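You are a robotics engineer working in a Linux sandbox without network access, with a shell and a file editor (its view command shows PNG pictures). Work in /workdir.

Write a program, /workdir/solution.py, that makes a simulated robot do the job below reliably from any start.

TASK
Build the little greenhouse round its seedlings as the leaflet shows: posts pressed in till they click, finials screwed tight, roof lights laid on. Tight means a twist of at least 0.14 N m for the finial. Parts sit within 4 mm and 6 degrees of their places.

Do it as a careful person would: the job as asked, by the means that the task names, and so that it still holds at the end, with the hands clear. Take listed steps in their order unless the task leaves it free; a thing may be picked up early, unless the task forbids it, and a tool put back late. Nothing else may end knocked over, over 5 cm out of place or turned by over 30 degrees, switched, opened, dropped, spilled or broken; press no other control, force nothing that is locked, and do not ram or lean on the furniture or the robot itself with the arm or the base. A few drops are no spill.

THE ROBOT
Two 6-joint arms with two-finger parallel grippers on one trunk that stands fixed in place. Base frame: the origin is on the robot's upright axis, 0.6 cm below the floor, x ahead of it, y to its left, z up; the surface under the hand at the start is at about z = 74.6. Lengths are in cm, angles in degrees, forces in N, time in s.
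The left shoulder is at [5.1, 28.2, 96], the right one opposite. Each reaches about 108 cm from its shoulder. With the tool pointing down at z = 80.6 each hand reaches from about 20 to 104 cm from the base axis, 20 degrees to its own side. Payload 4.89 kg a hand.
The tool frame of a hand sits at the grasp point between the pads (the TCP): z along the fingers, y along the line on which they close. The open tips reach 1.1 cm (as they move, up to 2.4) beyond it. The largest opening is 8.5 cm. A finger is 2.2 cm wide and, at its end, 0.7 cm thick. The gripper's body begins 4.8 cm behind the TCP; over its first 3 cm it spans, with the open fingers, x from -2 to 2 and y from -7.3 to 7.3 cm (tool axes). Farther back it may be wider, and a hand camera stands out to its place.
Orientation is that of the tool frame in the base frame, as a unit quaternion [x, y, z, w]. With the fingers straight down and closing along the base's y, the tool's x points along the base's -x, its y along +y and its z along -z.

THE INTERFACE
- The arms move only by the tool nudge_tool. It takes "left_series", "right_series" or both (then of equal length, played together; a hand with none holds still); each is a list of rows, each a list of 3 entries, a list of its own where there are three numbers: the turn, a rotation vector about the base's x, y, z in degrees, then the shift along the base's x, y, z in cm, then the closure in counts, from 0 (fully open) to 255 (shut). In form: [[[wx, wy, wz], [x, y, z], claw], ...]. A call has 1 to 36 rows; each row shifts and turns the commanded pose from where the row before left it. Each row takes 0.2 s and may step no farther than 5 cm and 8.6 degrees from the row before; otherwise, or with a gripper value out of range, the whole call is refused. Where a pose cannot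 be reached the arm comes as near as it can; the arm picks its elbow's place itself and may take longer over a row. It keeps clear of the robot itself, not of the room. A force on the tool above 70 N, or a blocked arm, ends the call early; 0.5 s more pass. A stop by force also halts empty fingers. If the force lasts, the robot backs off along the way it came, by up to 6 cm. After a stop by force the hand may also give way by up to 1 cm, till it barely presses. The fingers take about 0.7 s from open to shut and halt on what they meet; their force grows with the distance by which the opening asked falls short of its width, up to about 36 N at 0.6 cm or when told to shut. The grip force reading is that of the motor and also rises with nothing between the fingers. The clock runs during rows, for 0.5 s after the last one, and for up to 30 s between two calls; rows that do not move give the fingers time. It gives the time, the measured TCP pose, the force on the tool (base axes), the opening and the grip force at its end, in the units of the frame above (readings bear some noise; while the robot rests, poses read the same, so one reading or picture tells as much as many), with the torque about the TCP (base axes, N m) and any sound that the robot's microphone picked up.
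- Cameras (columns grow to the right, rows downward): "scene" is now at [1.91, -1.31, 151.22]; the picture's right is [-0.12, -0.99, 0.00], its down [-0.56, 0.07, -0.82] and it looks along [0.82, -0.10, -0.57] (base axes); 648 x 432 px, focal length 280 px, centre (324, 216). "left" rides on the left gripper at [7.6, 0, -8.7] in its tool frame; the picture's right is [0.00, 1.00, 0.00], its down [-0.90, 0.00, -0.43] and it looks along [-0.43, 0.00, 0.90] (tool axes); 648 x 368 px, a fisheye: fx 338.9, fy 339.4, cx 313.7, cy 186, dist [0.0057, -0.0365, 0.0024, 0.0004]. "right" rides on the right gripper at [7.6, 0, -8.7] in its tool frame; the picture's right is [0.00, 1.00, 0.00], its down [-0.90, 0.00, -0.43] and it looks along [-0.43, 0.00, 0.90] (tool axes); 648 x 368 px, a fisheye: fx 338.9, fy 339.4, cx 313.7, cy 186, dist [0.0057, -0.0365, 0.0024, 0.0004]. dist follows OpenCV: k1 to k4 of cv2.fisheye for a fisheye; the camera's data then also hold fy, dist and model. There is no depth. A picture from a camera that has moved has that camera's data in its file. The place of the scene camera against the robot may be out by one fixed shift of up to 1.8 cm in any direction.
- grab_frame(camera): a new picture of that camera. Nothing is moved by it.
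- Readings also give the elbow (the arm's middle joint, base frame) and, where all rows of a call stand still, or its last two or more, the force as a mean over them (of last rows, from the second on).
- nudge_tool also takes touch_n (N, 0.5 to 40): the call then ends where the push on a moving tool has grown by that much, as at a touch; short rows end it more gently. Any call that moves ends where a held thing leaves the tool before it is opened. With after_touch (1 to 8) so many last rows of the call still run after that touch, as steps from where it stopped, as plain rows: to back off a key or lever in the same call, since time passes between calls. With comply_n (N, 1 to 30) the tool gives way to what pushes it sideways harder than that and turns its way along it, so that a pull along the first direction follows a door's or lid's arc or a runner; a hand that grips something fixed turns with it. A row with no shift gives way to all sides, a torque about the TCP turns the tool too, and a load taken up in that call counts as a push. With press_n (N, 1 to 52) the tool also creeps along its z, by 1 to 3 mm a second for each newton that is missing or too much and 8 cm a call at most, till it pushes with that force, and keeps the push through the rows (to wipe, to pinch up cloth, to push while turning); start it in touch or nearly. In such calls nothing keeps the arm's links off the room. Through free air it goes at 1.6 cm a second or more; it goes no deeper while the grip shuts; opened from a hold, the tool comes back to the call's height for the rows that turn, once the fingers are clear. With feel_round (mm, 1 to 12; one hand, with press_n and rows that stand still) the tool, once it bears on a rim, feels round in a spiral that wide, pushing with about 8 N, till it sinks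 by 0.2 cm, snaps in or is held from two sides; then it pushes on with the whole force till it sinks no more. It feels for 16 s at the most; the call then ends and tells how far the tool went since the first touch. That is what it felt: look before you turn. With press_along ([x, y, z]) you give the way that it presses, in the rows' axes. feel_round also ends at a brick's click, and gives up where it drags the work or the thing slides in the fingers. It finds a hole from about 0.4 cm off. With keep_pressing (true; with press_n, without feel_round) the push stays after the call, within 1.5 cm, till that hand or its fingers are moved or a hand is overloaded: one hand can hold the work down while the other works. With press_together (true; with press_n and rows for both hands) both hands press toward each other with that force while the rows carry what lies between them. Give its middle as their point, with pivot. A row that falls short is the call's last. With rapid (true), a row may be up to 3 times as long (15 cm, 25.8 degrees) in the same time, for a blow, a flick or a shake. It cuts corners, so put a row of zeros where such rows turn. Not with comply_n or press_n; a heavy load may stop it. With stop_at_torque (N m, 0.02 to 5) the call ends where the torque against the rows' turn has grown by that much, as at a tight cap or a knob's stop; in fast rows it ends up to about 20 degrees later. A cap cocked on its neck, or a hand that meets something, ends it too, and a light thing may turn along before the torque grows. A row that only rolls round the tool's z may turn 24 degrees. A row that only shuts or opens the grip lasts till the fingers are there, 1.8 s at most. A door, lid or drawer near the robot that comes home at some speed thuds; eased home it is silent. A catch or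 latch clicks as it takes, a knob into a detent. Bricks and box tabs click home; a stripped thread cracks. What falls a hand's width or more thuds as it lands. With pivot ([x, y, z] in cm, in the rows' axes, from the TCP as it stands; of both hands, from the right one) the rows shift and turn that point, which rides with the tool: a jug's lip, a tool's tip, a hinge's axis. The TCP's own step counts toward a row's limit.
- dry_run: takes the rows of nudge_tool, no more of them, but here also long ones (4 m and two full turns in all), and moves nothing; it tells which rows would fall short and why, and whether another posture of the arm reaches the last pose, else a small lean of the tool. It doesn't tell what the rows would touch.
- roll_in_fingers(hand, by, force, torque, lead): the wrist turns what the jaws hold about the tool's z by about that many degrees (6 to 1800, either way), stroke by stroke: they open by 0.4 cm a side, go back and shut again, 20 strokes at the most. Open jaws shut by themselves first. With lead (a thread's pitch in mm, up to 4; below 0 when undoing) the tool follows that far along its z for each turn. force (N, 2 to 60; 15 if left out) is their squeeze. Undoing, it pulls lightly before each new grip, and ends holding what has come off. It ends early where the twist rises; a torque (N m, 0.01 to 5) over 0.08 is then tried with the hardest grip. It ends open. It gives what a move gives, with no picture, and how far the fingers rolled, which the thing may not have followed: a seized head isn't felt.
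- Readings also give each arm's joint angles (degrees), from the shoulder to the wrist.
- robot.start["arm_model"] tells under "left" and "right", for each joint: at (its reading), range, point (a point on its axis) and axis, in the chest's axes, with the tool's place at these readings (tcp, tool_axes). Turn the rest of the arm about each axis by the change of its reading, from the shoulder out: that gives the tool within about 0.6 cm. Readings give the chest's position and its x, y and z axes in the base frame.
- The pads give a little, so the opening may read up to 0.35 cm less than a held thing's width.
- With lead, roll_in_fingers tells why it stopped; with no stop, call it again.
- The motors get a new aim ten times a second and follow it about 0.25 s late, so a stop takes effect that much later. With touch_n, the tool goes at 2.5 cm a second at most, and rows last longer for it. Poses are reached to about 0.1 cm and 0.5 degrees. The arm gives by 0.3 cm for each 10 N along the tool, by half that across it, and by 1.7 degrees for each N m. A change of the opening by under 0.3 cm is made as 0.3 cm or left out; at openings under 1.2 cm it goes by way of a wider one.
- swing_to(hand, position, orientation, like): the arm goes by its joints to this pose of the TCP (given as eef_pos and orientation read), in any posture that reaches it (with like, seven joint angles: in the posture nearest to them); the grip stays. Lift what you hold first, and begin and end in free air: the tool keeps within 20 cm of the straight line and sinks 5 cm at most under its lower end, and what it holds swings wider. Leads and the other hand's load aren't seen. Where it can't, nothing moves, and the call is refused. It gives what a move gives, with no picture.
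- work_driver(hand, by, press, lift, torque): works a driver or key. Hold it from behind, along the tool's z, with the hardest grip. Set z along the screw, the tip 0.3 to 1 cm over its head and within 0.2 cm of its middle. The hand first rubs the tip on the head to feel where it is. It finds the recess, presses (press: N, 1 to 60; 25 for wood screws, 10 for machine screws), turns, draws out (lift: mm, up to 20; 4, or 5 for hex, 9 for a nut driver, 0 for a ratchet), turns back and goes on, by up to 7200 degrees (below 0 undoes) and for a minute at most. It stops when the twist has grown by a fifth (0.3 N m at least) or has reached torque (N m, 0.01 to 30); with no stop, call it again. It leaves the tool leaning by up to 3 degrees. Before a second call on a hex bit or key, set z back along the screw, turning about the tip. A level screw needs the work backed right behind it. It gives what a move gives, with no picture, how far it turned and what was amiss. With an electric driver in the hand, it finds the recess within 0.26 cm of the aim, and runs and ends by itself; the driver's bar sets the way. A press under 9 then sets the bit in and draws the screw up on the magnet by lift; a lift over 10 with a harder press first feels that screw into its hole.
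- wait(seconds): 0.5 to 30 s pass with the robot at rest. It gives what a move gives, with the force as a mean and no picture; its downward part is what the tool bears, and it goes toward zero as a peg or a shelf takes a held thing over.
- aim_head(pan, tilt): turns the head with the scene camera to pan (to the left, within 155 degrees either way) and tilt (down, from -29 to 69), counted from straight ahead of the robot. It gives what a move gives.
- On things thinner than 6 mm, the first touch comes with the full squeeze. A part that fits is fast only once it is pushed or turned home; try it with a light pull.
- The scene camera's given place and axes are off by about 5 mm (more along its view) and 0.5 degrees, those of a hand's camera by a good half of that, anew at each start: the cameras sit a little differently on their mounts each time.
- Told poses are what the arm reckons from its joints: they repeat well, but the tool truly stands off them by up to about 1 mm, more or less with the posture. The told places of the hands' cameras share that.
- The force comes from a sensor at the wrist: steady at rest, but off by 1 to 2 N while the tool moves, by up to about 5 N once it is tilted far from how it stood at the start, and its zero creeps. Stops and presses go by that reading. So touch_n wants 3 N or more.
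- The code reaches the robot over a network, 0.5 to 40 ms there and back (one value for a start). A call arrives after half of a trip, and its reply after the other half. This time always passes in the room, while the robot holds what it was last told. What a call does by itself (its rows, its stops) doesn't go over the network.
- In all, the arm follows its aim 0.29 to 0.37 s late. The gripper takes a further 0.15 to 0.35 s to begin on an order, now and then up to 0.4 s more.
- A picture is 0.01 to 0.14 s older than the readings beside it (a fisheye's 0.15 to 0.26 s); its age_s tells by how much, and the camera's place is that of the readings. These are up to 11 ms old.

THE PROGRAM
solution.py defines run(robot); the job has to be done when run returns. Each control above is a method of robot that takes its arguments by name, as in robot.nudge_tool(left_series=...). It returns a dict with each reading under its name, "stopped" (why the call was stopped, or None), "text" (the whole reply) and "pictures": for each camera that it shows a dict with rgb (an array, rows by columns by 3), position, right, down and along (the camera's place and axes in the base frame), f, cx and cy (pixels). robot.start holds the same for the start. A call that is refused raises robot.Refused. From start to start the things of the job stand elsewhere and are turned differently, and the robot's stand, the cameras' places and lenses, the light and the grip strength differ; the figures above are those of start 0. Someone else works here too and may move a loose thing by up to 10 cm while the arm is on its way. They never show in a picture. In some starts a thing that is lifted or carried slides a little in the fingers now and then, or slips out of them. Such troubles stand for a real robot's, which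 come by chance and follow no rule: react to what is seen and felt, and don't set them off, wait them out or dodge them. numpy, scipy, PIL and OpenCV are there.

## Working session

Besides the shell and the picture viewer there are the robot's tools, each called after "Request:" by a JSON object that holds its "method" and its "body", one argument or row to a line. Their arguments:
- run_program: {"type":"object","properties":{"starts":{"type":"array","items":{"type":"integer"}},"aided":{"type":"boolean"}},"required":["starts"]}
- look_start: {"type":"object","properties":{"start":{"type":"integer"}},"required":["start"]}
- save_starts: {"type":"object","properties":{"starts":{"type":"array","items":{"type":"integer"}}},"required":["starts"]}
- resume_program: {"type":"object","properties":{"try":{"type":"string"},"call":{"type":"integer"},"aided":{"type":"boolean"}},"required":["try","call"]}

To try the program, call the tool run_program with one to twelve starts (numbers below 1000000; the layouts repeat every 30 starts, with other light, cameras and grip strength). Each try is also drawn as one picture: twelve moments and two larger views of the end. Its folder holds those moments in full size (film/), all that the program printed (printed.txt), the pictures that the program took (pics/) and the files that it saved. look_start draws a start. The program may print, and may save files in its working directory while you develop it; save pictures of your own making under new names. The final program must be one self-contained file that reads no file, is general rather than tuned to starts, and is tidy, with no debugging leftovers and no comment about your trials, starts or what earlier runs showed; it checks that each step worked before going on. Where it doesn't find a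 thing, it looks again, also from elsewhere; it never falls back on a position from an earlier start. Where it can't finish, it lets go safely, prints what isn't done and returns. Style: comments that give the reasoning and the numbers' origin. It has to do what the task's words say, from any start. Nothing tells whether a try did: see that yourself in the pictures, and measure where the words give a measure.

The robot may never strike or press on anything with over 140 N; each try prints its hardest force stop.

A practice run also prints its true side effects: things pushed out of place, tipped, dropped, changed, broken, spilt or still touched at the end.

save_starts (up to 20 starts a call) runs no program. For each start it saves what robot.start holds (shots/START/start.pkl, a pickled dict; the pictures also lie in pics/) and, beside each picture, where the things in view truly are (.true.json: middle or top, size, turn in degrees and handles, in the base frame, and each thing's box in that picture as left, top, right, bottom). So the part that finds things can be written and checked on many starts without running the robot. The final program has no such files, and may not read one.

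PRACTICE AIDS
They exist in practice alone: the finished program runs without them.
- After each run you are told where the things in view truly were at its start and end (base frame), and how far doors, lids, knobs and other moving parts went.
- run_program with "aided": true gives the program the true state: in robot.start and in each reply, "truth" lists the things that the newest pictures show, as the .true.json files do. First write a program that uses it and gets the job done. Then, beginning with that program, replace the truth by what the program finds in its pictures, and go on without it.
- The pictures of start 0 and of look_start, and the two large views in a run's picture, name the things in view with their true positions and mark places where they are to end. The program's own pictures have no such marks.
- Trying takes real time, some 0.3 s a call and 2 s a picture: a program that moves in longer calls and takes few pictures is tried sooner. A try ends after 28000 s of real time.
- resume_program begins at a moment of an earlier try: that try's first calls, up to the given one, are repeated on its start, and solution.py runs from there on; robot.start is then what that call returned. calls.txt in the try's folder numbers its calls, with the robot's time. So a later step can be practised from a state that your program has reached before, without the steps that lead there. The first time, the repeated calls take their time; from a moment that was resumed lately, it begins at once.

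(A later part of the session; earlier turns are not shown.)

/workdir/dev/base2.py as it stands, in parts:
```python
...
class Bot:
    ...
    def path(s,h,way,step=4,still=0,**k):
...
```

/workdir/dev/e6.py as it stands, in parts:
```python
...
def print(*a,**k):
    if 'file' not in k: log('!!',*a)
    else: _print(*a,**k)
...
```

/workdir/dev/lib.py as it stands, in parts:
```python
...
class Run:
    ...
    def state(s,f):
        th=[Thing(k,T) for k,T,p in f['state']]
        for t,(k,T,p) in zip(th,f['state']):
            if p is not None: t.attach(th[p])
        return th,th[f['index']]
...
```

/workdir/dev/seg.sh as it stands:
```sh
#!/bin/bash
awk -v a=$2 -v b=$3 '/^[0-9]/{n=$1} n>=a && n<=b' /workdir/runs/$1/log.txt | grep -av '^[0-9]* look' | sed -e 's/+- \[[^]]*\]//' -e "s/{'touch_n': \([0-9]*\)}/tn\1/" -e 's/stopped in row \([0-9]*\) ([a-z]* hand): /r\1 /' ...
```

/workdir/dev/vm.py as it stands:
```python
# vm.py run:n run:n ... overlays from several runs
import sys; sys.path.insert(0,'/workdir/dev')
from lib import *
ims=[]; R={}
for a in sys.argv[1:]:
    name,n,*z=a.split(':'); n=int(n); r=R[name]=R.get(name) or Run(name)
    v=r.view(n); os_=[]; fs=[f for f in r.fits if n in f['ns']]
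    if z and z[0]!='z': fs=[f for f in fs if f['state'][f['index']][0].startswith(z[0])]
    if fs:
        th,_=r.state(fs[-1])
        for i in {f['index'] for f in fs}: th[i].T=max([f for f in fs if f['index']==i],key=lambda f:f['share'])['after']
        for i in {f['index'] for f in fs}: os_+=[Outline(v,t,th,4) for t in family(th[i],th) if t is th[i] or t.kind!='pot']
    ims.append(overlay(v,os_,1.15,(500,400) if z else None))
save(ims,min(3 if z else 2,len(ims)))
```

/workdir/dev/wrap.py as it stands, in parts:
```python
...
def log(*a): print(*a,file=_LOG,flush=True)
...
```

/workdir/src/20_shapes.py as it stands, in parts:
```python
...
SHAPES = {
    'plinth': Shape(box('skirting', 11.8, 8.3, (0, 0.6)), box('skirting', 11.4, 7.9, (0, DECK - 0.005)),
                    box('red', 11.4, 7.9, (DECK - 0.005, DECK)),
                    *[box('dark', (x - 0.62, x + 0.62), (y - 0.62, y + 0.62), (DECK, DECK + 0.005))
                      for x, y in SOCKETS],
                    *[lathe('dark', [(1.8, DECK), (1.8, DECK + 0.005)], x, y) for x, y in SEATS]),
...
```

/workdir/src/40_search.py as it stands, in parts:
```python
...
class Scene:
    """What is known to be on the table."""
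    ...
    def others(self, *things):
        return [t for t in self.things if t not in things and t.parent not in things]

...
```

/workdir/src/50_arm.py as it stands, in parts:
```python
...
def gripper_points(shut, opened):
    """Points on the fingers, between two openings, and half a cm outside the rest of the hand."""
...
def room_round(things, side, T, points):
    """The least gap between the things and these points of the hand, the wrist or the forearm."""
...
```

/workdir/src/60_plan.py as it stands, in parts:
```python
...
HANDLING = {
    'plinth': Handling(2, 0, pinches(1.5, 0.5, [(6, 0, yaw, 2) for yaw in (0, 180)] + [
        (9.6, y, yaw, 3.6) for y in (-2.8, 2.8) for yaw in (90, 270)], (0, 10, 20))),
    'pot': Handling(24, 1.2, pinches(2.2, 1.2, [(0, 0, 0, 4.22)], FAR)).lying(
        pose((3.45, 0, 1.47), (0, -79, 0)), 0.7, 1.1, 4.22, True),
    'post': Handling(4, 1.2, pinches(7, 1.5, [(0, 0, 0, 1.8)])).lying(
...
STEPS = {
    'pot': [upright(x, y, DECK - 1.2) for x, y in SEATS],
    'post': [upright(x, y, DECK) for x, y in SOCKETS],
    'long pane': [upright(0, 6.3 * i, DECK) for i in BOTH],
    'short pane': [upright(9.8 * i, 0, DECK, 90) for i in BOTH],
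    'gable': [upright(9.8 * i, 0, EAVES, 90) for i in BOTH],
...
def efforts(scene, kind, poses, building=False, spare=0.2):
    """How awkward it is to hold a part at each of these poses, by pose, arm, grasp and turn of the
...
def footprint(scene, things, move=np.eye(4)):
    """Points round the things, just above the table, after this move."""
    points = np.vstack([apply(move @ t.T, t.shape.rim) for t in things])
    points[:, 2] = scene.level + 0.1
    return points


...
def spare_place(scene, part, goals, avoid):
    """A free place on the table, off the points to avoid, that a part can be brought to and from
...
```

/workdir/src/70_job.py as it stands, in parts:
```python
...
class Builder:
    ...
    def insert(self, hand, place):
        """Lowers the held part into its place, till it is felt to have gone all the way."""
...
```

```bash
cd /workdir && cat > dev/tr.sh <<'E'
#!/bin/bash
# tr.sh RUNPREFIX: troubles with call numbers
for d in /workdir/runs/$1*; do echo "== ${d##*start}"; awk '/^[0-9]/{n=$1} /^!!/{print n":"substr($0,4)} /^>> set_aside/{print n":aside"} /^>> insert/{print n":ins"} /leant|thud/{print n":"(($0~/leant/)?"LEANT":"thud")}' $d/log.txt | sed -e 's/; trying again//' -e 's/the //g' -e 's/  */ /g' -e 's/\[ /[/g' -e '/slipped out$/{/has/!d}' -e 's/DROPPED \(.*\) from.*/DROP \1/' -e 's/\([0-9]\.[0-9]\)[0-9]/\1/g' | tr '\n' '|'; echo; done
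E
chmod +x dev/tr.sh; dev/tr.sh 017
```

```text
== 1
38:FOUND plinth [79.0 6.3 1.0] tilt 0 err [-0.1 -0.1 -0.0] true 0|47:DROP pot|57:FOUND pot [69.3 -21.9 3.0] tilt 0 err [0. -0.0 -0.0] true 0|66:ins|67:DROP pot|83:FOUND pot [79.6 -14.9 2.1] tilt 82 err [0.0 -0.0 0.0] true 78|83:aside|83:pot cannot be brought within reach|89:FOUND pot [79.6 -15. 2.0] tilt 82 err [0.0 -0.1 -0.1] true 78|89:aside|89:pot cannot be brought within reach|95:FOUND pot [79.5 -14.9 2.1] tilt 86 err [-0.0 -0.0 0.0] true 78|95:aside|95:pot cannot be brought within reach|101:FOUND pot [79.5 -14.9 2.2] tilt 86 err [-0.0 -0.0 0.0] true 78|101:aside|101:pot cannot be brought within reach; giving up|101:SKIPPED pot 2|109:ins|110:DROP pot|137:FOUND pot [81.1 -12.9 3.0] tilt 0 err [4.2 -1.7 0.8] true 78|137:a finial is not seen|167:FOUND pot [81.1 -12.9 3.0] tilt 0 err [4.2 -1.7 0.8] true 78|167:a finial is not seen|203:FOUND pot [81.1 -12.9 3.0] tilt 0 err [4.2 -1.7 0.8] true 78|203:a finial is not seen|227:FOUND pot [81.1 -12.9 3.0] tilt 0 err [4.2 -1.7 0.8] true 78|227:a finial is not seen|251:FOUND pot [81.1 -12.9 3.0] tilt 0 err [4.2 -1.7 0.8] true 78|251:a finial is not seen; giving up|251:SKIPPED pot 1|260:ins|261:DROP pot|277:FOUND pot [69.0 -12.4 1.9] tilt 82 err [0.1 -0.0 -0.1] true 78|277:aside|277:pot cannot be brought within reach|300:FOUND pot [68.8 -12.2 1.9 ] tilt 84 err [-0.0 0.1 -0.2] true 78|300:a finial is not seen|324:FOUND pot [68.7 -12.3 2.0] tilt 84 err [-0.1 0.0 -0.1 ] true 78|324:a finial is not seen|354:FOUND pot [68.7 -12.3 2.0] tilt 84 err [-0.1 0.0 -0.1] true 78|354:a finial is not seen|378:FOUND pot [68.7 -12.3 2.1] tilt 86 err [-0.1 0.0 -0.0] true 78|378:a finial is not seen; giving up|378:SKIPPED pot 1|387:ins|388:DROP pot|404:FOUND pot [104.6 -4.4 2.2] tilt 78 err [0. -0.0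 0.0] true 78|404:aside|404:pot cannot be brought within reach|410:FOUND pot [104.5 -4.4 2.2] tilt 77 err [-0.0 -0.0 0.0] true 78|410:aside|410:pot cannot be brought within reach|416:FOUND pot [104.5 -4.4 2.2] tilt 77 err [-0.0 -0.0 0.0] true 78|416:aside|416:pot cannot be brought within reach|422:FOUND pot [104.5 -4.4 2.2] tilt 76 err [-0.0 -0.0 0.1] true 78|422:aside|422:pot cannot be brought within reach|428:FOUND pot [104.5 -4.4 2.2] tilt 76 err [-0.0 -0.0 0.0] true 78|428:aside|428:pot cannot be brought within reach; giving up|428:SKIPPED pot 1|
== 14
26:plinth is not where it was|38:FOUND plinth [88.8 2.8 1.2 ] tilt 0 err [-0.0 -0.0 -0.1] true 0|54:FOUND plinth [77.2 7. 1.1] tilt 0 err [-0.1 -0.1 -0.1] true 0|62:ins|63:thud|63:DROP pot|79:FOUND pot [75.7 -9.0 2.2 ] tilt 78 err [-0.1 0.0 -0.0] true 78|79:aside|79:pot cannot be brought within reach|85:FOUND pot [75.6 -9.0 2.2] tilt 78 err [-0.2 0.0 -0.0] true 78|85:aside|85:pot cannot be brought within reach|91:FOUND pot [75.6 -9. 2.2] tilt 78 err [-0.3 0.1 0.0] true 78|91:aside|91:pot cannot be brought within reach|97:FOUND pot [75.5 -9. 2.2 ] tilt 79 err [-0.3 0.1 -0.0] true 78|97:aside|97:pot cannot be brought within reach|103:FOUND pot [75.5 -8.9 2.1 ] tilt 79 err [-0.3 0.1 -0.1] true 78|103:aside|103:pot cannot be brought within reach; giving up|103:SKIPPED pot 1|113:DROP pot|123:FOUND pot [68.0 -28.4 3.0] tilt 0 err [-0.0 -0.0 -0.2 ] true 0|131:ins|132:thud|132:DROP pot|148:FOUND pot [73.7 -27.4 2.1] tilt 81 err [-0.0 0.0 -0.0] true 78|148:aside|148:pot cannot be brought within reach|154:FOUND pot [73.6 -27.5 1.9] tilt 83 err [-0.1 -0.0 -0.2] true 78|154:aside|154:pot cannot be brought within reach|160:FOUND pot [73.6 -27.5 1.9] tilt 83 err [-0.1 0. -0.3 ] true 78|160:aside|160:pot cannot be brought within reach|166:FOUND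 pot [73.6 -27.4 2.0] tilt 84 err [-0.1 0.0 -0.2 ] true 78|166:aside|166:pot cannot be brought within reach; giving up|166:SKIPPED pot 2|168:pot is not where it was|174:FOUND pot [74.7 -14.7 3.0] tilt 0 err [0.1 -0.1 -0.2 ] true 0|182:ins|183:DROP pot|199:FOUND pot [74.8 -12.8 3.0] tilt 0 err [0.0 -0.0 -0.2 ] true 0|208:DROP pot|218:FOUND pot [92.9 -14.5 3.0] tilt 0 err [0.1 -0.0 -0.2 ] true 0|226:ins|247:ins|
== 5
31:DROP pot|41:FOUND pot [66.0 -22.7 3.0] tilt 0 err [0.0 -0.1 -0.0] true 0|50:ins|63:pot is not where it was|75:FOUND pot [79.8 -31.2 3.0] tilt 0 err [0.0 -0.0 -0.0] true 0|84:DROP pot|94:FOUND pot [79.6 -31.2 3.0] tilt 0 err [-0.0 -0.0 -0.0] true 0|102:ins|121:ins|122:DROP pot|138:FOUND pot [80.9 -35.6 2.1] tilt 84 err [0.2 -0.0 -0.0] true 78|138:aside|138:pot cannot be brought within reach|144:FOUND pot [80.9 -35.7 2.2] tilt 85 err [0.2 -0.1 0.0] true 78|144:aside|144:pot cannot be brought within reach|150:FOUND pot [80.8 -35.7 2.2] tilt 85 err [0.1 -0.1 0.1] true 78|150:aside|150:pot cannot be brought within reach|156:FOUND pot [80.9 -35.7 2.1] tilt 87 err [0.2 -0.1 0.0] true 78|156:aside|156:pot cannot be brought within reach|162:FOUND pot [80.9 -35.7 2.0] tilt 88 err [0.2 -0.1 -0.0] true 78|162:aside|162:pot cannot be brought within reach; giving up|162:SKIPPED pot 2|170:ins|171:thud|171:DROP pot|187:FOUND pot [93.5 -26.1 1.9] tilt 82 err [0.0 0.0 -0.1] true 78|187:aside|187:pot cannot be brought within reach|193:FOUND pot [93.5 -26.2 1.9] tilt 84 err [0.0 0. -0.1] true 78|193:aside|193:pot cannot be brought within reach|199:FOUND pot [93.5 -26.1 2.0] tilt 84 err [-0. 0.0 -0.1 ] true 78|199:aside|199:pot cannot be brought within reach|205:FOUND pot [93.5 -26.1 2.0] tilt 84 err [0. 0.0 -0.1] true 78|205:aside|205:pot cannot be brought within reach|211:FOUND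 pot [93.5 -26.1 2. ] tilt 85 err [0. 0.0 -0.1] true 78|211:aside|211:pot cannot be brought within reach; giving up|211:SKIPPED pot 1|
== 9
30:ins|45:pot is not where it was|57:FOUND pot [63.1 -32.2 3.0] tilt 0 err [-0.0 -0.1 -0.1] true 0|67:ins|68:thud|68:DROP pot|84:FOUND pot [74.0 -20.9 3.0] tilt 0 err [-0.0 0. -0.1] true 0|94:DROP pot|104:FOUND pot [63.1 -32.0 3.0] tilt 0 err [-0.0 0.0 -0.1] true 0|112:ins|113:DROP pot|129:FOUND pot [83.1 -16.6 2.1 ] tilt 82 err [-0.0 0.0 -0.0] true 78|137:ins|157:ins|158:DROP pot|180:FOUND pot [73.7 -24.3 3.0] tilt 0 err [0.0 -0.0 -0.1] true 0|180:aside|180:pot cannot be brought within reach|186:FOUND pot [64.6 -25.7 1.9] tilt 84 err [0.0 -0.1 -0.2] true 78|186:aside|186:pot cannot be brought within reach|192:FOUND pot [64.6 -25.6 1.9] tilt 84 err [0.0 -0.0 -0.1] true 78|192:aside|192:pot cannot be brought within reach|198:FOUND pot [64.6 -25.6 1.9] tilt 84 err [0.0 -0.0 -0.1] true 78|198:aside|198:pot cannot be brought within reach|204:FOUND pot [64.6 -25.6 2.0] tilt 84 err [0.0 -0.0 -0.1] true 78|204:aside|204:pot cannot be brought within reach; giving up|204:SKIPPED pot 3|
```

```bash
cd /workdir && cat > dev/t19.py <<'E'
import sys; sys.path.insert(0,'/workdir/dev')
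from lib import *
def scene_at(name,n):
    r=Run(name); f=[f for f in r.fits if f['n']<=n][-1]; th,p=r.state(f); p.T=f['after']; sc=Scene(); sc.things=th; sc.table=th[0]; return sc,p
SHAPES['junk pot']=SHAPES['pot']
if __name__=='__main__':
  for a in sys.argv[1:]:
    name,n=a.split(':'); sc,p=scene_at(name,int(n)); h=HANDLING[p.kind]; e=efforts(sc,p.kind,[p.T])[0]
    print(a,p.kind,p.middle,p.T[:3,2])
    for g,gr in enumerate(h.grasps):
        for k,side in enumerate((1,-1)):
            t=e[k,g].argmin()
            if e[k,g,t]<np.inf:
                T=p.T@h.turns[t]@gr.T; P=gripper_points(gr.width,gr.width+1.4)
                print('  ',g,gr.tilt,side,'%.1f'%e[k,g,t],[(x.kind,round(float(room_round([x],side,T,P)),2)) for x in sc.others(p) if room_round([x],side,T,P)<.3],end=';')
    t0=time.time(); s=spare_place(sc,p,[sc.things[1].T@STEPS[p.kind][0]],footprint(sc,[sc.things[1]])); print('\n ->',s is not None and (s[:3,3],s[:3,2]),time.time()-t0)
E
python dev/t19.py 017_start5:144 017_start14:154; python dev/vm.py 017_start1:112 017_start1:114 2>&1 | tail -1
```

```text
017_start5:144 pot [ 80.59  -35.464  75.691] [-0.616 -0.787  0.018]
   4 40 -1 5.2 [('pot', -1.04)];   5 50 -1 4.1 [('pot', -1.16)];   6 -40 -1 5.4 [('pot', -1.13)];   8 0 -1 0.6 [('pot', -1.61)];   9 25 -1 1.4 [('pot', -1.43)];   10 0 -1 0.4 [('pot', -1.61)];   11 25 -1 2.8 [('pot', -1.34)];
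 -> False 28.632745265960693
017_start14:154 pot [ 73.746 -27.353  75.873] [ 0.125 -0.992 -0.012]
   5 50 -1 4.2 [('table', -0.23), ('pot', -1.91)];   8 0 -1 0.6 [('table', -0.23), ('pot', -1.89)];   9 25 1 1.9 [('table', -0.73), ('pot', -2.24)];   9 25 -1 1.3 [('table', 0.1), ('pot', -1.83)];   10 0 -1 0.6 [('table', -0.23), ('pot', -1.89)];   11 25 -1 3.2 [('table', -0.12), ('pot', -1.88)];
 -> False 22.27131986618042
KeyError: 'pictures'
```

```bash
cd /workdir && sed -i 's/^    t0=time.time(); s=spare_place/    print()\n    if os.environ.get("S"): t0=time.time(); s=spare_place/' dev/t19.py; python dev/t19.py 017_start1:83 017_start1:277 017_start1:404 017_start14:79 017_start5:187 017_start9:186; grep -a "look" runs/017_start1/log.txt | awk '$1>110 && $1<130' | tr '\n' ' '; dev/seg.sh 017_start1 112 122 | grep -av "^[0-9]" | cut -c1-100 | head -40
```

```text
017_start1:83 pot [ 79.643 -14.947  76.653] [ 0.333 -0.928  0.167]
   3 30 -1 5.0 [('finial', -0.06)];   4 40 -1 3.8 [('finial', -0.19)];   5 50 -1 3.0 [('finial', -0.3)];   6 -40 -1 4.0 [('finial', -0.13)];   8 0 1 1.8 [('table', -0.77), ('finial', 0.18)];   8 0 -1 0.3 [('finial', -0.31)];   9 25 1 1.7 [('finial', -0.25)];   9 25 -1 1.8 [('finial', -0.25)];   10 0 1 2.2 [('table', -0.77), ('finial', 0.18)];   10 0 -1 0.3 [('finial', -0.31)];   11 25 -1 2.1 [('finial', -0.35)];
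017_start1:277 pot [ 69.043 -12.4    76.518] [-0.692 -0.707  0.145]
   4 40 1 4.1 [('beam', -0.21), ('junk pot', -0.66)];   4 40 -1 4.3 [('beam', -0.21), ('junk pot', -0.66)];   5 50 1 3.2 [('beam', -0.25), ('junk pot', 0.13)];   5 50 -1 3.3 [('beam', -0.25), ('junk pot', 0.13)];   6 -40 1 4.2 [('beam', -0.23), ('junk pot', -0.47)];   6 -40 -1 4.4 [('beam', -0.23), ('junk pot', -0.47)];   8 0 1 0.4 [('beam', -0.52)];   8 0 -1 0.5 [('beam', -0.52)];   9 25 1 1.8 [('beam', -0.51)];   9 25 -1 1.9 [('beam', -0.51)];   10 0 1 0.3 [('beam', -0.52)];   10 0 -1 0.1 [('beam', -0.52)];   11 25 1 2.1 [('beam', -0.24)];   11 25 -1 2.0 [('beam', -0.24)];
017_start1:404 pot [104.566  -4.454  76.72 ] [0.61  0.761 0.223]

017_start14:79 pot [75.759 -9.066 76.223] [ 0.917 -0.335  0.219]
   4 40 -1 3.9 [('table', -0.57), ('roof light', 0.28), ('pot', -2.14)];   5 50 -1 2.6 [('table', 0.24), ('pot', -1.78)];   6 -40 -1 4.0 [('table', -0.47), ('pot', -2.05)];   8 0 1 0.1 [('plinth', 0.21), ('pot', -1.54)];   8 0 -1 0.2 [('plinth', 0.21), ('pot', -1.54)];   9 25 1 1.8 [('plinth', 0.02), ('pot', -1.29)];   9 25 -1 1.9 [('plinth', 0.02), ('pot', -1.29)];   10 0 1 4.5 [('table', -1.5), ('plinth', -2.06), ('pot', 0.01)];   10 0 -1 0.5 [('plinth', 0.21), ('pot', -1.54)];   11 25 -1 2.1 [('plinth', 0.09), ('pot', -1.53)];
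017_start5:187 pot [ 93.578 -26.162  75.482] [-0.209 -0.968  0.141]
   4 40 -1 4.1 [('table', 0.21), ('roof light', -0.45), ('roof light', -0.52)];   5 50 -1 3.2 [('table', 0.24), ('roof light', -0.42), ('roof light', -0.56)];   6 -40 -1 4.3 [('roof light', -0.31), ('roof light', -0.51)];   8 0 -1 0.5 [('table', -0.07), ('roof light', -0.77), ('roof light', -0.06)];   9 25 -1 2.4 [('table', 0.01), ('roof light', -0.63), ('roof light', -0.01)];   10 0 -1 0.5 [('table', -0.07), ('roof light', -0.77), ('roof light', -0.06)];   11 25 -1 2.2 [('roof light', -0.33), ('roof light', -0.54)];
017_start9:186 pot [ 64.66  -25.673  76.258] [-0.995  0.059  0.086]
   4 40 1 4.7 [('pot', -1.24)];   5 50 1 3.7 [('pot', -1.26)];   6 -40 1 4.9 [('pot', -1.19)];   8 0 1 0.7 [('pot', -1.47)];   8 0 -1 3.6 [('table', -1.54), ('pot', 0.29)];   9 25 1 3.1 [('table', -0.9), ('pot', -0.03)];   9 25 -1 3.0 [('table', -0.9), ('pot', -0.03)];   10 0 1 0.3 [('pot', -1.47)];   10 0 -1 0.1 [('pot', -1.47)];   11 25 1 2.3 [('pot', -1.42)];   11 25 -1 2.2 [('pot', -1.42)];
116 look right 118 look right 120 look right 122 look right 124 look right 126 look right 128 look right >> let_go 
>> find_again pot[81.14 -12.99 74.54]
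 fit 116 roof light [-0.05 -0.33 0. 0. 0. -3.17] 0.91/0.91 of 726
 fit 116 roof light [-0.01 0.01 0. 0. 0. -0.14] 0.95/0.92 of 614
 fit 116 finial [0. 0. 0. 0. 0. 0.] 0.00/0.00 of 0
 fit 116 finial [0. 0. 0. 0. 0. 0.] 0.00/0.00 of 0
 fit 116 pot [-0.09 -0.02 0. 0. 0. -0.01] 0.09/0.11 of 201
 fit 116 pot [-0.8 -0.37 0. 0. 0. -0.18] 0.08/0.07 of 182
 fit 116 finial [-0.26 -0.22 0. 0. 0. 0.03] 0.45/0.47 of 89
seek finial 0.378189 0.44813593172133614
 fit 116 finial [0.27 0.43 0. 0. 0. -0.01] 0.43/0.44 of 159
seek finial 0.28964692 0.42694770014818795
 fit 116 finial [-0.05 -0.28 -0.37 -8.76 -8.07 9.24] 0.60/0.49 of 95
fallen finial 0.09875808784636737 0.5973165262978916 [67.32 -14.93 76.01] [0.56 0.2 0.81]
 fit 116 finial [0. 0. 0. 0. 0. 0.] 0.00/0.00 of 0
fallen finial 0.0 0 [76.71 0.46 75.63] [0.09 -1. 0.01]
 fit 116 finial [0. 0. 0. 0. 0. 0.] 0.00/0.00 of 0
fallen finial 0.0 0 [79.16 0.28 75.66] [-0.41 -0.91 0.03]
 fit 116 finial [0. 0. 0. 0. 0. 0.] 0.00/0.00 of 0
fallen finial 0.0 0 [65.95 -30.27 75.81] [0.1 -0.98 0.17]
 fit 116 finial [0. 0. 0. 0. 0. 0.] 0.00/0.00 of 0
fallen finial 0.0 0 [78.08 -1.46 75.67] [-0.1 0.99 0.05]
 fit 116 finial [0. 0. 0. 0. 0. 0.] 0.00/0.00 of 0
fallen finial 0.0 0 [77.28 5. 75.65] [0.84 0.55 0.02]
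 fit 116 finial [0. 0. 0. 0. 0. 0.] 0.00/0.00 of 0
fallen finial 0.0 0 [82.82 4.3 75.6 ] [-0.85 0.52 -0.06]
 fit 116 finial [0. 0. 0. 0. 0. 0.] 0.00/0.00 of 0
fallen finial 0.0 0 [69.61 -22.8 75.77] [0.47 0.87 0.13]
 fit 116 finial [0. 0. 0. 0. 0. 0.] 0.00/0.00 of 0
fallen finial 0.0 0 [83.17 3.63 75.6 ] [-0.96 -0.28 -0.07]
 fit 116 finial [0. 0. 0. 0. 0. 0.] 0.00/0.00 of 0
fallen finial 0.0 0 [76.09 4.33 75.57] [-0.83 -0.54 -0.15]
 fit 116 finial [0. 0. 0. 0. 0. 0.] 0.00/0.00 of 0
fallen finial 0.0 0 [69.75 -23.22 75.84] [-0.51 0.81 -0.28]
 fit 116 finial [0. 0. 0. 0. 0. 0.] 0.00/0.00 of 0
fallen finial 0.0 0 [80.3 -13.54 75.35] [-0.75 -0.44 -0.5 ]
```

```bash
cd /workdir && cat > dev/sk.py <<'E'
import sys,glob,re
# best upright / fallen matches in each find_again
for d in sorted(glob.glob(f'/workdir/runs/{sys.argv[1]}*')):
    cur=None
    for l in open(d+'/log.txt'):
        if l[0].isdigit(): n=int(l.split()[0])
        if l.startswith('>> find_again'): cur={}; kind=re.match(r'>> find_again ([a-z ]+)',l)[1]
        m=re.match(r'(seek|fallen) ([a-z ]+) (-?[\d.e-]+) ([\d.]+)',l)
        if m and cur is not None and m[2]==kind:
            k=(n,m[1][0]); v=(float(m[3]),float(m[4])); cur[k]=max(cur.get(k,(0,0)),v,key=lambda v:v[0]*v[1])
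        if l.startswith('!! FOUND') and cur:
            print(d.split('start')[-1],kind,' '.join('%d%s %.2f/%.2f'%(*k,*v) for k,v in cur.items()),re.sub(r'\s+',' ',l[l.index('tilt'):])); cur=None
E
python dev/sk.py 017; grep -ah "^seek" runs/017*/log.txt | head -0; python - <<'E'
import glob,re,collections
S=collections.defaultdict(list)
for d in sorted(glob.glob('/workdir/runs/017*')):
    for l in open(d+'/log.txt'):
        if l.startswith('>> slide'): break
        m=re.match(r'seek ([a-z ]+) (-?[\d.e-]+) ([\d.]+)',l)
        if m: S[m[1]].append('%.2f/%.2f'%(float(m[2]),float(m[3])))
for k in ('finial','pot','plinth','post rack'): print(k,' '.join(sorted(set(S[k]))))
E
```

```text
1 pot 77f 0.73/0.90 83f 0.81/0.84 tilt 82 err [ 0.02 -0.09 0.02] true 78 
1 pot 271s 0.21/0.07 271f 0.77/0.76 277f 0.75/0.68 tilt 82 err [ 0.15 -0.02 -0.17] true 78 
1 pot 398s 0.28/0.23 398f 0.75/0.91 404f 0.78/0.86 tilt 78 err [ 0. -0.07 0.06] true 78 
14 plinth 32s 0.91/0.92 38s 0.94/0.89 tilt 0 err [-0.07 -0.03 -0.15] true 0 
14 pot 73f 0.75/0.89 79f 0.74/0.92 tilt 78 err [-0.13 0.04 -0.05] true 78 
14 pot 142f 0.72/0.83 148f 0.76/0.72 tilt 81 err [-0.02 0.01 -0.09] true 78 
14 pot 193s 0.55/0.58 199s 0.49/0.62 tilt 0 err [ 0.08 -0.04 -0.2 ] true 0 
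5 pot 69s 0.51/0.70 75s 0.49/0.63 tilt 0 err [ 0.09 -0.02 -0.06] true 0 
5 pot 132f 0.65/0.85 138f 0.58/0.71 tilt 84 err [ 0.2 -0.02 -0.01] true 78 
5 pot 181f 0.67/0.86 187f 0.71/0.81 tilt 82 err [ 0.07 0.05 -0.13] true 78 
9 pot 51s 0.51/0.88 57s 0.49/0.85 tilt 0 err [-0.01 -0.13 -0.11] true 0 
9 pot 78s 0.50/0.76 84s 0.53/0.69 tilt 0 err [-0.02 0. -0.11] true 0 
9 pot 123f 0.70/0.86 129f 0.72/0.78 tilt 82 err [-0.06 0.07 -0.06] true 78 
9 pot 168s 0.15/0.20 168f 0.57/0.87 174f 0.76/0.76 174s 0.52/0.66 180s 0.52/0.62 tilt 0 err [ 0.05 -0.07 -0.11] true 0 
finial 0.91/0.76 0.92/0.75 0.92/0.79 0.94/0.70 0.95/0.85 0.97/0.77 0.98/0.70 0.98/0.75
pot 0.35/0.97 0.42/0.90 0.44/0.85 0.47/0.69 0.47/0.84 0.47/0.85 0.50/0.68 0.50/0.72 0.51/0.66 0.51/0.79 0.52/0.80 0.52/0.87 0.52/0.90 0.53/0.68 0.53/0.77 0.54/0.65 0.54/0.78 0.54/0.85 0.55/0.83 0.58/0.70 0.59/0.77
plinth 0.36/0.07 0.36/0.15 0.36/0.18 0.37/0.12 0.37/0.13 0.37/0.16 0.37/0.21 0.40/0.18 0.40/0.19 0.40/0.22 0.41/0.14 0.41/0.22 0.41/0.24 0.43/0.21 0.44/0.21 0.45/0.22 0.71/0.80 0.76/0.64 0.86/0.76 0.87/0.74
post rack 0.35/0.22 0.36/0.07 0.36/0.09 0.37/0.07 0.37/0.18 0.38/0.19 0.38/0.34 0.39/0.08 0.39/0.09 0.39/0.24 0.40/0.10 0.42/0.09 0.46/0.48 0.46/0.68 0.47/0.43 0.47/0.47 0.49/0.50 0.50/0.64 0.51/0.68 0.55/0.71
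```

```bash
cd /workdir && wc -l src/*.py && ls dev runs
```

```text
   14 src/00_head.py
   98 src/10_geometry.py
  140 src/20_shapes.py
  170 src/30_edges.py
   61 src/35_fallen.py
  188 src/40_search.py
  157 src/50_arm.py
  277 src/60_plan.py
  473 src/70_job.py
 1578 total
dev:
base0.py
base1.py
base2.py
build.py
crop.py
drop.sh
e1.py
e2.py
e3.py
e4.py
e5.py
e6.py
held.py
kin0.py
lg.sh
lib.py
m1.py
m2.py
m3.py
m4.py
mL0.npy
mR0.npy
mont.py
s0.py
scenes.pkl
seg.sh
sk.py
sub.py
sum.py
t1.py
t10.py
t11.py
t12.py
t13.py
t14.py
t15.py
t16.py
t17.py
t18.py
t19.py
t2.py
t3.py
t4.py
t5.py
t6.py
t7.py
t8.py
t9.py
tr.sh
truth.py
vf.py
vis0.py
vm.py
vz.py
wrap.py

runs:
002_start1
003_start0
004_start0
005_start0
006_start0
007_start1
007_start10
007_start11
007_start13
007_start16
007_start17
007_start2
007_start4
007_start7
007_start8
008_start16
009_start16
010_start16
011_start16
012_start16
013_start1
013_start13
013_start17
013_start4
014_start10
014_start13
014_start16
014_start2
015_start0
015_start12
015_start14
015_start15
015_start18
015_start19
015_start3
015_start5
015_start6
015_start9
016_start0
016_start12
016_start13
016_start14
016_start15
016_start16
016_start18
016_start19
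016_start3
016_start5
016_start6
016_start9
017_start1
017_start14
017_start5
017_start9
```

```bash
cd /workdir && cat src/00_head.py src/10_geometry.py src/20_shapes.py
```

```text
"""Builds the little greenhouse round its seedlings.

Lengths are in cm, angles in degrees; poses are 4x4 matrices.
"""
import contextlib
import itertools

import cv2
import numpy as np
from numpy.linalg import inv, norm
from scipy import ndimage
from scipy.spatial import ConvexHull
from scipy.spatial.transform import Rotation


# ---------------------------------------------------------------- geometry

def pose(shift=(0, 0, 0), turn=(0, 0, 0)):
    """The pose with this origin and this rotation vector."""
    T = np.eye(4)
    T[:3, :3] = Rotation.from_rotvec(np.radians(turn)).as_matrix()
    T[:3, 3] = shift
    return T


def upright(x=0, y=0, z=0, yaw=0):
    return pose((x, y, z), (0, 0, yaw))


def apply(T, points):
    return np.asarray(points) @ T[:3, :3].T + T[:3, 3]


def turn_of(T):
    return np.degrees(Rotation.from_matrix(T[:3, :3]).as_rotvec())


def yaw_of(T):
    return np.degrees(np.arctan2(T[1, 0], T[0, 0]))


def unit(v):
    return v / (norm(v, axis=-1, keepdims=True) + 1e-12)


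def dot(a, b):
    return (a * b).sum(-1)


def ramp(value, zero, one):
    return np.clip((value - zero) / (one - zero), 0, 1)


def box(paint, *spans):
    """A span is a pair of limits or half a width."""
    return paint, list(itertools.product(*[s if np.ndim(s) else (-s, s) for s in spans]))


def lathe(paint, profile, x=0, y=0, sides=16):
    """An upright round solid from (radius, height) pairs."""
    angles = (np.arange(sides) + 0.5) * 2 * np.pi / sides
    grow = 2 / (1 + np.cos(np.pi / sides))      # the polygon straddles the circle
    return paint, [(x + grow * r * np.cos(a), y + grow * r * np.sin(a), z)
                   for r, z in profile for a in angles]


def slab(paint, outline, half):
    """An outline in x and z, drawn out along y."""
    return paint, [(x, y, z) for x, z in outline for y in (-half, half)]


class Shape:
    """A union of painted convex solids, with sample points along their edges."""

    def __init__(self, *solids, spacing=0.3):
        planes, edges, self.starts = [], [], []
        self.paints = np.array([PAINTS.index(paint) for paint, _ in solids])
        self.corners = np.vstack([points for _, points in solids]).astype(float)
        self.middle = (self.corners.min(0) + self.corners.max(0)) / 2
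        self.radius = norm(self.corners - self.middle, axis=1).max()
        for paint, (_, points) in zip(self.paints, solids):
            hull = ConvexHull(points)
            self.starts.append(len(planes))
            planes += list(np.unique(hull.equations.round(6), axis=0))
            for i, j in ((i, j) for i, near in enumerate(hull.neighbors) for j in near if i < j):
                one, other = hull.equations[[i, j], :3]
                if one @ other < 0.9999:
                    a, b = hull.points[np.intersect1d(hull.simplices[i], hull.simplices[j])]
                    count = round(np.interp(norm(b - a) / spacing, (1, 12, 72), (1, 12, 32)))
                    edges += [[*(a + (b - a) * (k + 1) / (count + 1)), *unit(b - a), *one, *other, paint]
                              for k in range(count)]
        self.planes = np.array(planes, np.float32)
        self.edges = np.array(edges)
        # A thinned-out set of edge points and corners, for keeping clear of other things.
        points = np.vstack([self.corners, self.edges[:, :3]])
        self.rim = points[np.unique(np.floor(points / 1.1), axis=0, return_index=True)[1]]

    def cast(self, origin, rays):
        """The distance to the first hit of each ray (inf for a miss), and the paint there."""
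        slope = rays.astype(np.float32) @ self.planes[:, :3].T + np.float32(1e-12)
        depth = -(self.planes @ [*origin, 1]).astype(np.float32) / slope
        enter = np.maximum.reduceat(np.where(slope < 0, depth, -np.inf), self.starts, axis=1)
        leave = np.minimum.reduceat(np.where(slope > 0, depth, np.inf), self.starts, axis=1)
        enter[(enter > leave) | (enter < 0)] = np.inf
        return enter.min(1), self.paints[enter.argmin(1)]

    def distance(self, points, down):
        """Roughly how far points lie outside; all that is below a solid counts as inside it."""
        heights = points.astype(np.float32) @ self.planes[:, :3].T + self.planes[:, 3]
        heights[:, self.planes[:, :3] @ down > 0.8] = -np.inf
        return np.maximum.reduceat(heights, self.starts, axis=1).min(1)


# ---------------------------------------------------------------- the kit
# All sizes and colours are measured from the hand cameras' pictures. A part's origin is the
# middle of the face it stands on, x its length, y its thickness.

# A colour is (log brightness, log red/green, log green/blue): shade changes only the first.
COLOURS = {
    'table': (4.73, 0.27, 0.35), 'wood': (5.0, 0.24, 0.34), 'red': (4.46, 0.37, 0.2), 'dark': (3.5, 0.3, 0.19),
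    'green': (4.4, -0.26, 0.23), 'white': (5.39, 0.03, 0.03), 'glass': (4.8, 0.06, 0.12), 'clay': (4.4, 0.51, 0.32),
    'soil': (3.87, 0.18, 0.15), 'brass': (5.0, 0.05, 0.65), 'steel': (5.0, 0.05, 0.08), 'black': (4.0, 0.05, 0.04),
    'hole': (3.3, -0.05, 0.1), 'skirting': (3.8, 0.4, 0.38), 'leaf': (4.6, -0.35, 0.7), 'paper': (5.0, 0.06, 0.1), 'other': (0, 0, 0)}
PAINTS = list(COLOURS)
BOTH = (-1, 1)
SOCKETS = [(9.8 * i, 6.3 * j) for i in BOTH for j in BOTH]
SEATS = [(0, 0)] + [(6 * i, 2.8 * j) for i in BOTH for j in BOTH]
DECK = 2.4                  # top of the plinth
EAVES = DECK + 10           # top of the posts
RIDGE = EAVES + 4.7         # top of the gables


def pane_shape(half):
    return Shape(box('glass', half - 0.005, 0.2, (0, 9.8)), box('white', half, 0.205, (9.79, 9.805)),
                 *[box('white', (i * (half - 0.01), i * half), 0.205, (0, 9.8)) for i in BOTH], spacing=0.15)


SHAPES = {
    'plinth': Shape(box('skirting', 11.8, 8.3, (0, 0.6)), box('skirting', 11.4, 7.9, (0, DECK - 0.005)),
                    box('red', 11.4, 7.9, (DECK - 0.005, DECK)),
                    *[box('dark', (x - 0.62, x + 0.62), (y - 0.62, y + 0.62), (DECK, DECK + 0.005))
                      for x, y in SOCKETS],
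                    *[lathe('dark', [(1.8, DECK), (1.8, DECK + 0.005)], x, y) for x, y in SEATS]),
    'pot': Shape(lathe('clay', [(1.5, 0), (2.0, 3.1)]), lathe('clay', [(2.12, 3.1), (2.12, 4)], sides=24),
                 lathe('soil', [(1.83, 4), (1.83, 4.005)], sides=24),
                 lathe('leaf', [(0.3, 4.6), (1.6, 5.3), (1.2, 6.1)], sides=8)),
    'post': Shape(box('green', 0.5, 0.5, (0, 10)), box('wood', 0.6, 0.6, (-1.2, 0)),
                  *[box('green', (0.27 * i, 0.9 * i), (0.27 * j, 0.9 * j), (0, 10)) for i in BOTH for j in BOTH],
                  lathe('wood', [(0.3, 10), (0.3, 10.8)], sides=10)),
    'long pane': pane_shape(9.25),
    'short pane': pane_shape(5.75),
    'gable': Shape(slab('green', [(i * x, z) for i in BOTH for x, z in ((7.5, 0), (7.5, 1.05), (1.2, 4.7))], 0.9),
                   *[slab('green', [(i * x, z) for x, z in
                                    ((7.4, 0), (7.5, 1.05), (7.85, 1.7), (8.6, 1.3), (8.6, 0))], 0.9) for i in BOTH],
                   lathe('steel', [(0.3, 4.7), (0.3, 6.6)], sides=10)),
    'beam': Shape(box('green', 11.2, 1.2, (0, 1)),
                  *[lathe('hole', [(0.38, 1), (0.38, 1.005)], 9.8 * i, sides=10) for i in BOTH]),
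    'finial': Shape(lathe('brass', [(1.08, 0), (1.08, 1)], sides=40),
                    lathe('brass', [(0.35, 1), (0.55, 1.3), (0.55, 1.65), (0.07, 2.5)], sides=8)),
    'roof light': Shape(box('white', 10.7, 3.5, (0.6, 1.2)), box('white', 8.5, 2, (0, 0.6)),
                        *[box('glass', (0.82 * i, 8.12 * i), 2.6, (1.2, 1.205)) for i in BOTH],
                        lathe('wood', [(0.72, 1.2), (0.72, 2.8)], sides=12)),
    'post rack': Shape(box('table', 10, 2.2, (0, 1.7))),
    'pane rack': Shape(box('table', 6.5, 9, (0, 0.6)),
                       *[box('table', 6, (y - 1.1, y + 1.1), (0, 2.4)) for y in (-6.75, -2.25, 2.25, 6.75)]),
    # From the middle of its foot; only the lowest strip is looked for.
    'leaflet': Shape(slab('paper', [(0, 0), (1.6, 0), (1.6, 4)], 20.5),
                     slab('other', [(1.6, 0), (1.6, 4), (11, 30), (22, 0)], 21)),
    # Another kit lies on and beyond this mat, with brass parts of its own.
    'mat': Shape(box('green', 17.2, 13.6, (0, 0.3)), box('other', 15.5, 12, (0, 4))),
    # From the front right corner; a wall stands at that end.
    'table': Shape(box('table', (0, 68), (0, 180), (-3, 0)), box('other', (-40, 90), (-20, -2), (-50, 150)),
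                   box('other', (0, 68), (130, 180), (0, 6))),
}
RACKS = {'post rack': [('post', upright(x, 0, 1.7)) for x in (-7.5, -2.5, 2.5, 7.5)],
         'pane rack': [('short pane' if y < 0 else 'long pane', upright(0, y, 0.6)) for y in (-6.75, -2.25, 2.25, 6.75)]}


def tip_reach(width):
    """How far the finger tips stand beyond the TCP: they swing on links 5.7 cm long."""
    return np.sqrt(5.715 ** 2 - (width / 2 - 0.49) ** 2) - 3.255


def fingers_shape(width):
    """The pads exactly, for they show how the camera sits, and the links behind them roughly."""
    y, z, solids = width / 2, tip_reach(width), []
    for i in BOTH:
        solids += [box('black', 0.97, (i * (y - 0.02), i * (y + 0.79)), (z - 3.6, z - 0.07)),
                   box('other', 0.7, (i * (y + 0.7), i * (y + 1.5)), (z - 4, z - 0.6)),
                   ('other', [(x, i * b, c) for x in (-1.9, 1.9) for b, c in
                              ((y + 0.6, z - 3.7), (y + 3, z - 3.9), (6.5, -7), (0.6, -7))])]
    return Shape(*solids, spacing=0.2)


class Thing:
    """Something in the room. With a parent (a rack, the plinth, a hand) it moves along with that."""

    def __init__(self, kind, T=None, parent=None, shape=None):
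        self.kind, self.parent = kind, parent
        self.local = np.eye(4) if T is None else T
        self.shape = shape or SHAPES[kind]
        self.tried = []     # the arms and grasps that have been used on it

    @property
    def T(self):
        return self.parent.T @ self.local if self.parent else self.local

    @T.setter
    def T(self, T):
        self.local = inv(self.parent.T) @ T if self.parent else T

    @property
    def middle(self):
        return apply(self.T, self.shape.middle)

    @property
    def toppled(self):
        return self.T[2, 2] < 0.7

    def attach(self, parent):
        T = self.T
        self.parent = parent
        self.T = T


def cast(things, origin, rays):
    """The distance and paint of the first thing on each ray."""
    depth, paint = np.full(len(rays), np.inf), np.full(len(rays), PAINTS.index('other'))
    for thing in things:
        T, shape, toward = thing.T, thing.shape, thing.middle - origin
        near = np.flatnonzero(toward @ toward - (rays @ toward) ** 2 < shape.radius ** 2)
        if len(near):
            hit, hit_paint = shape.cast(apply(inv(T), origin), rays[near] @ T[:3, :3])
            first = hit < depth[near]
            depth[near[first]], paint[near[first]] = hit[first], hit_paint[first]
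    return depth, paint


def gaps(things, points, most=3.0):
    """How far each point is from the things, and from the space beneath them."""
    result = np.full(len(points), most)
    for thing in things:
        T, shape = thing.T, thing.shape
        near = np.flatnonzero(norm((points - thing.middle)[:, :2], axis=1) < shape.radius + most)
        if len(near):
            result[near] = np.minimum(result[near], shape.distance(apply(inv(T), points[near]), -T[2, :3]))
    return result


def family(thing, things):
    return [thing] + [t for t in things if t.parent is thing]
```

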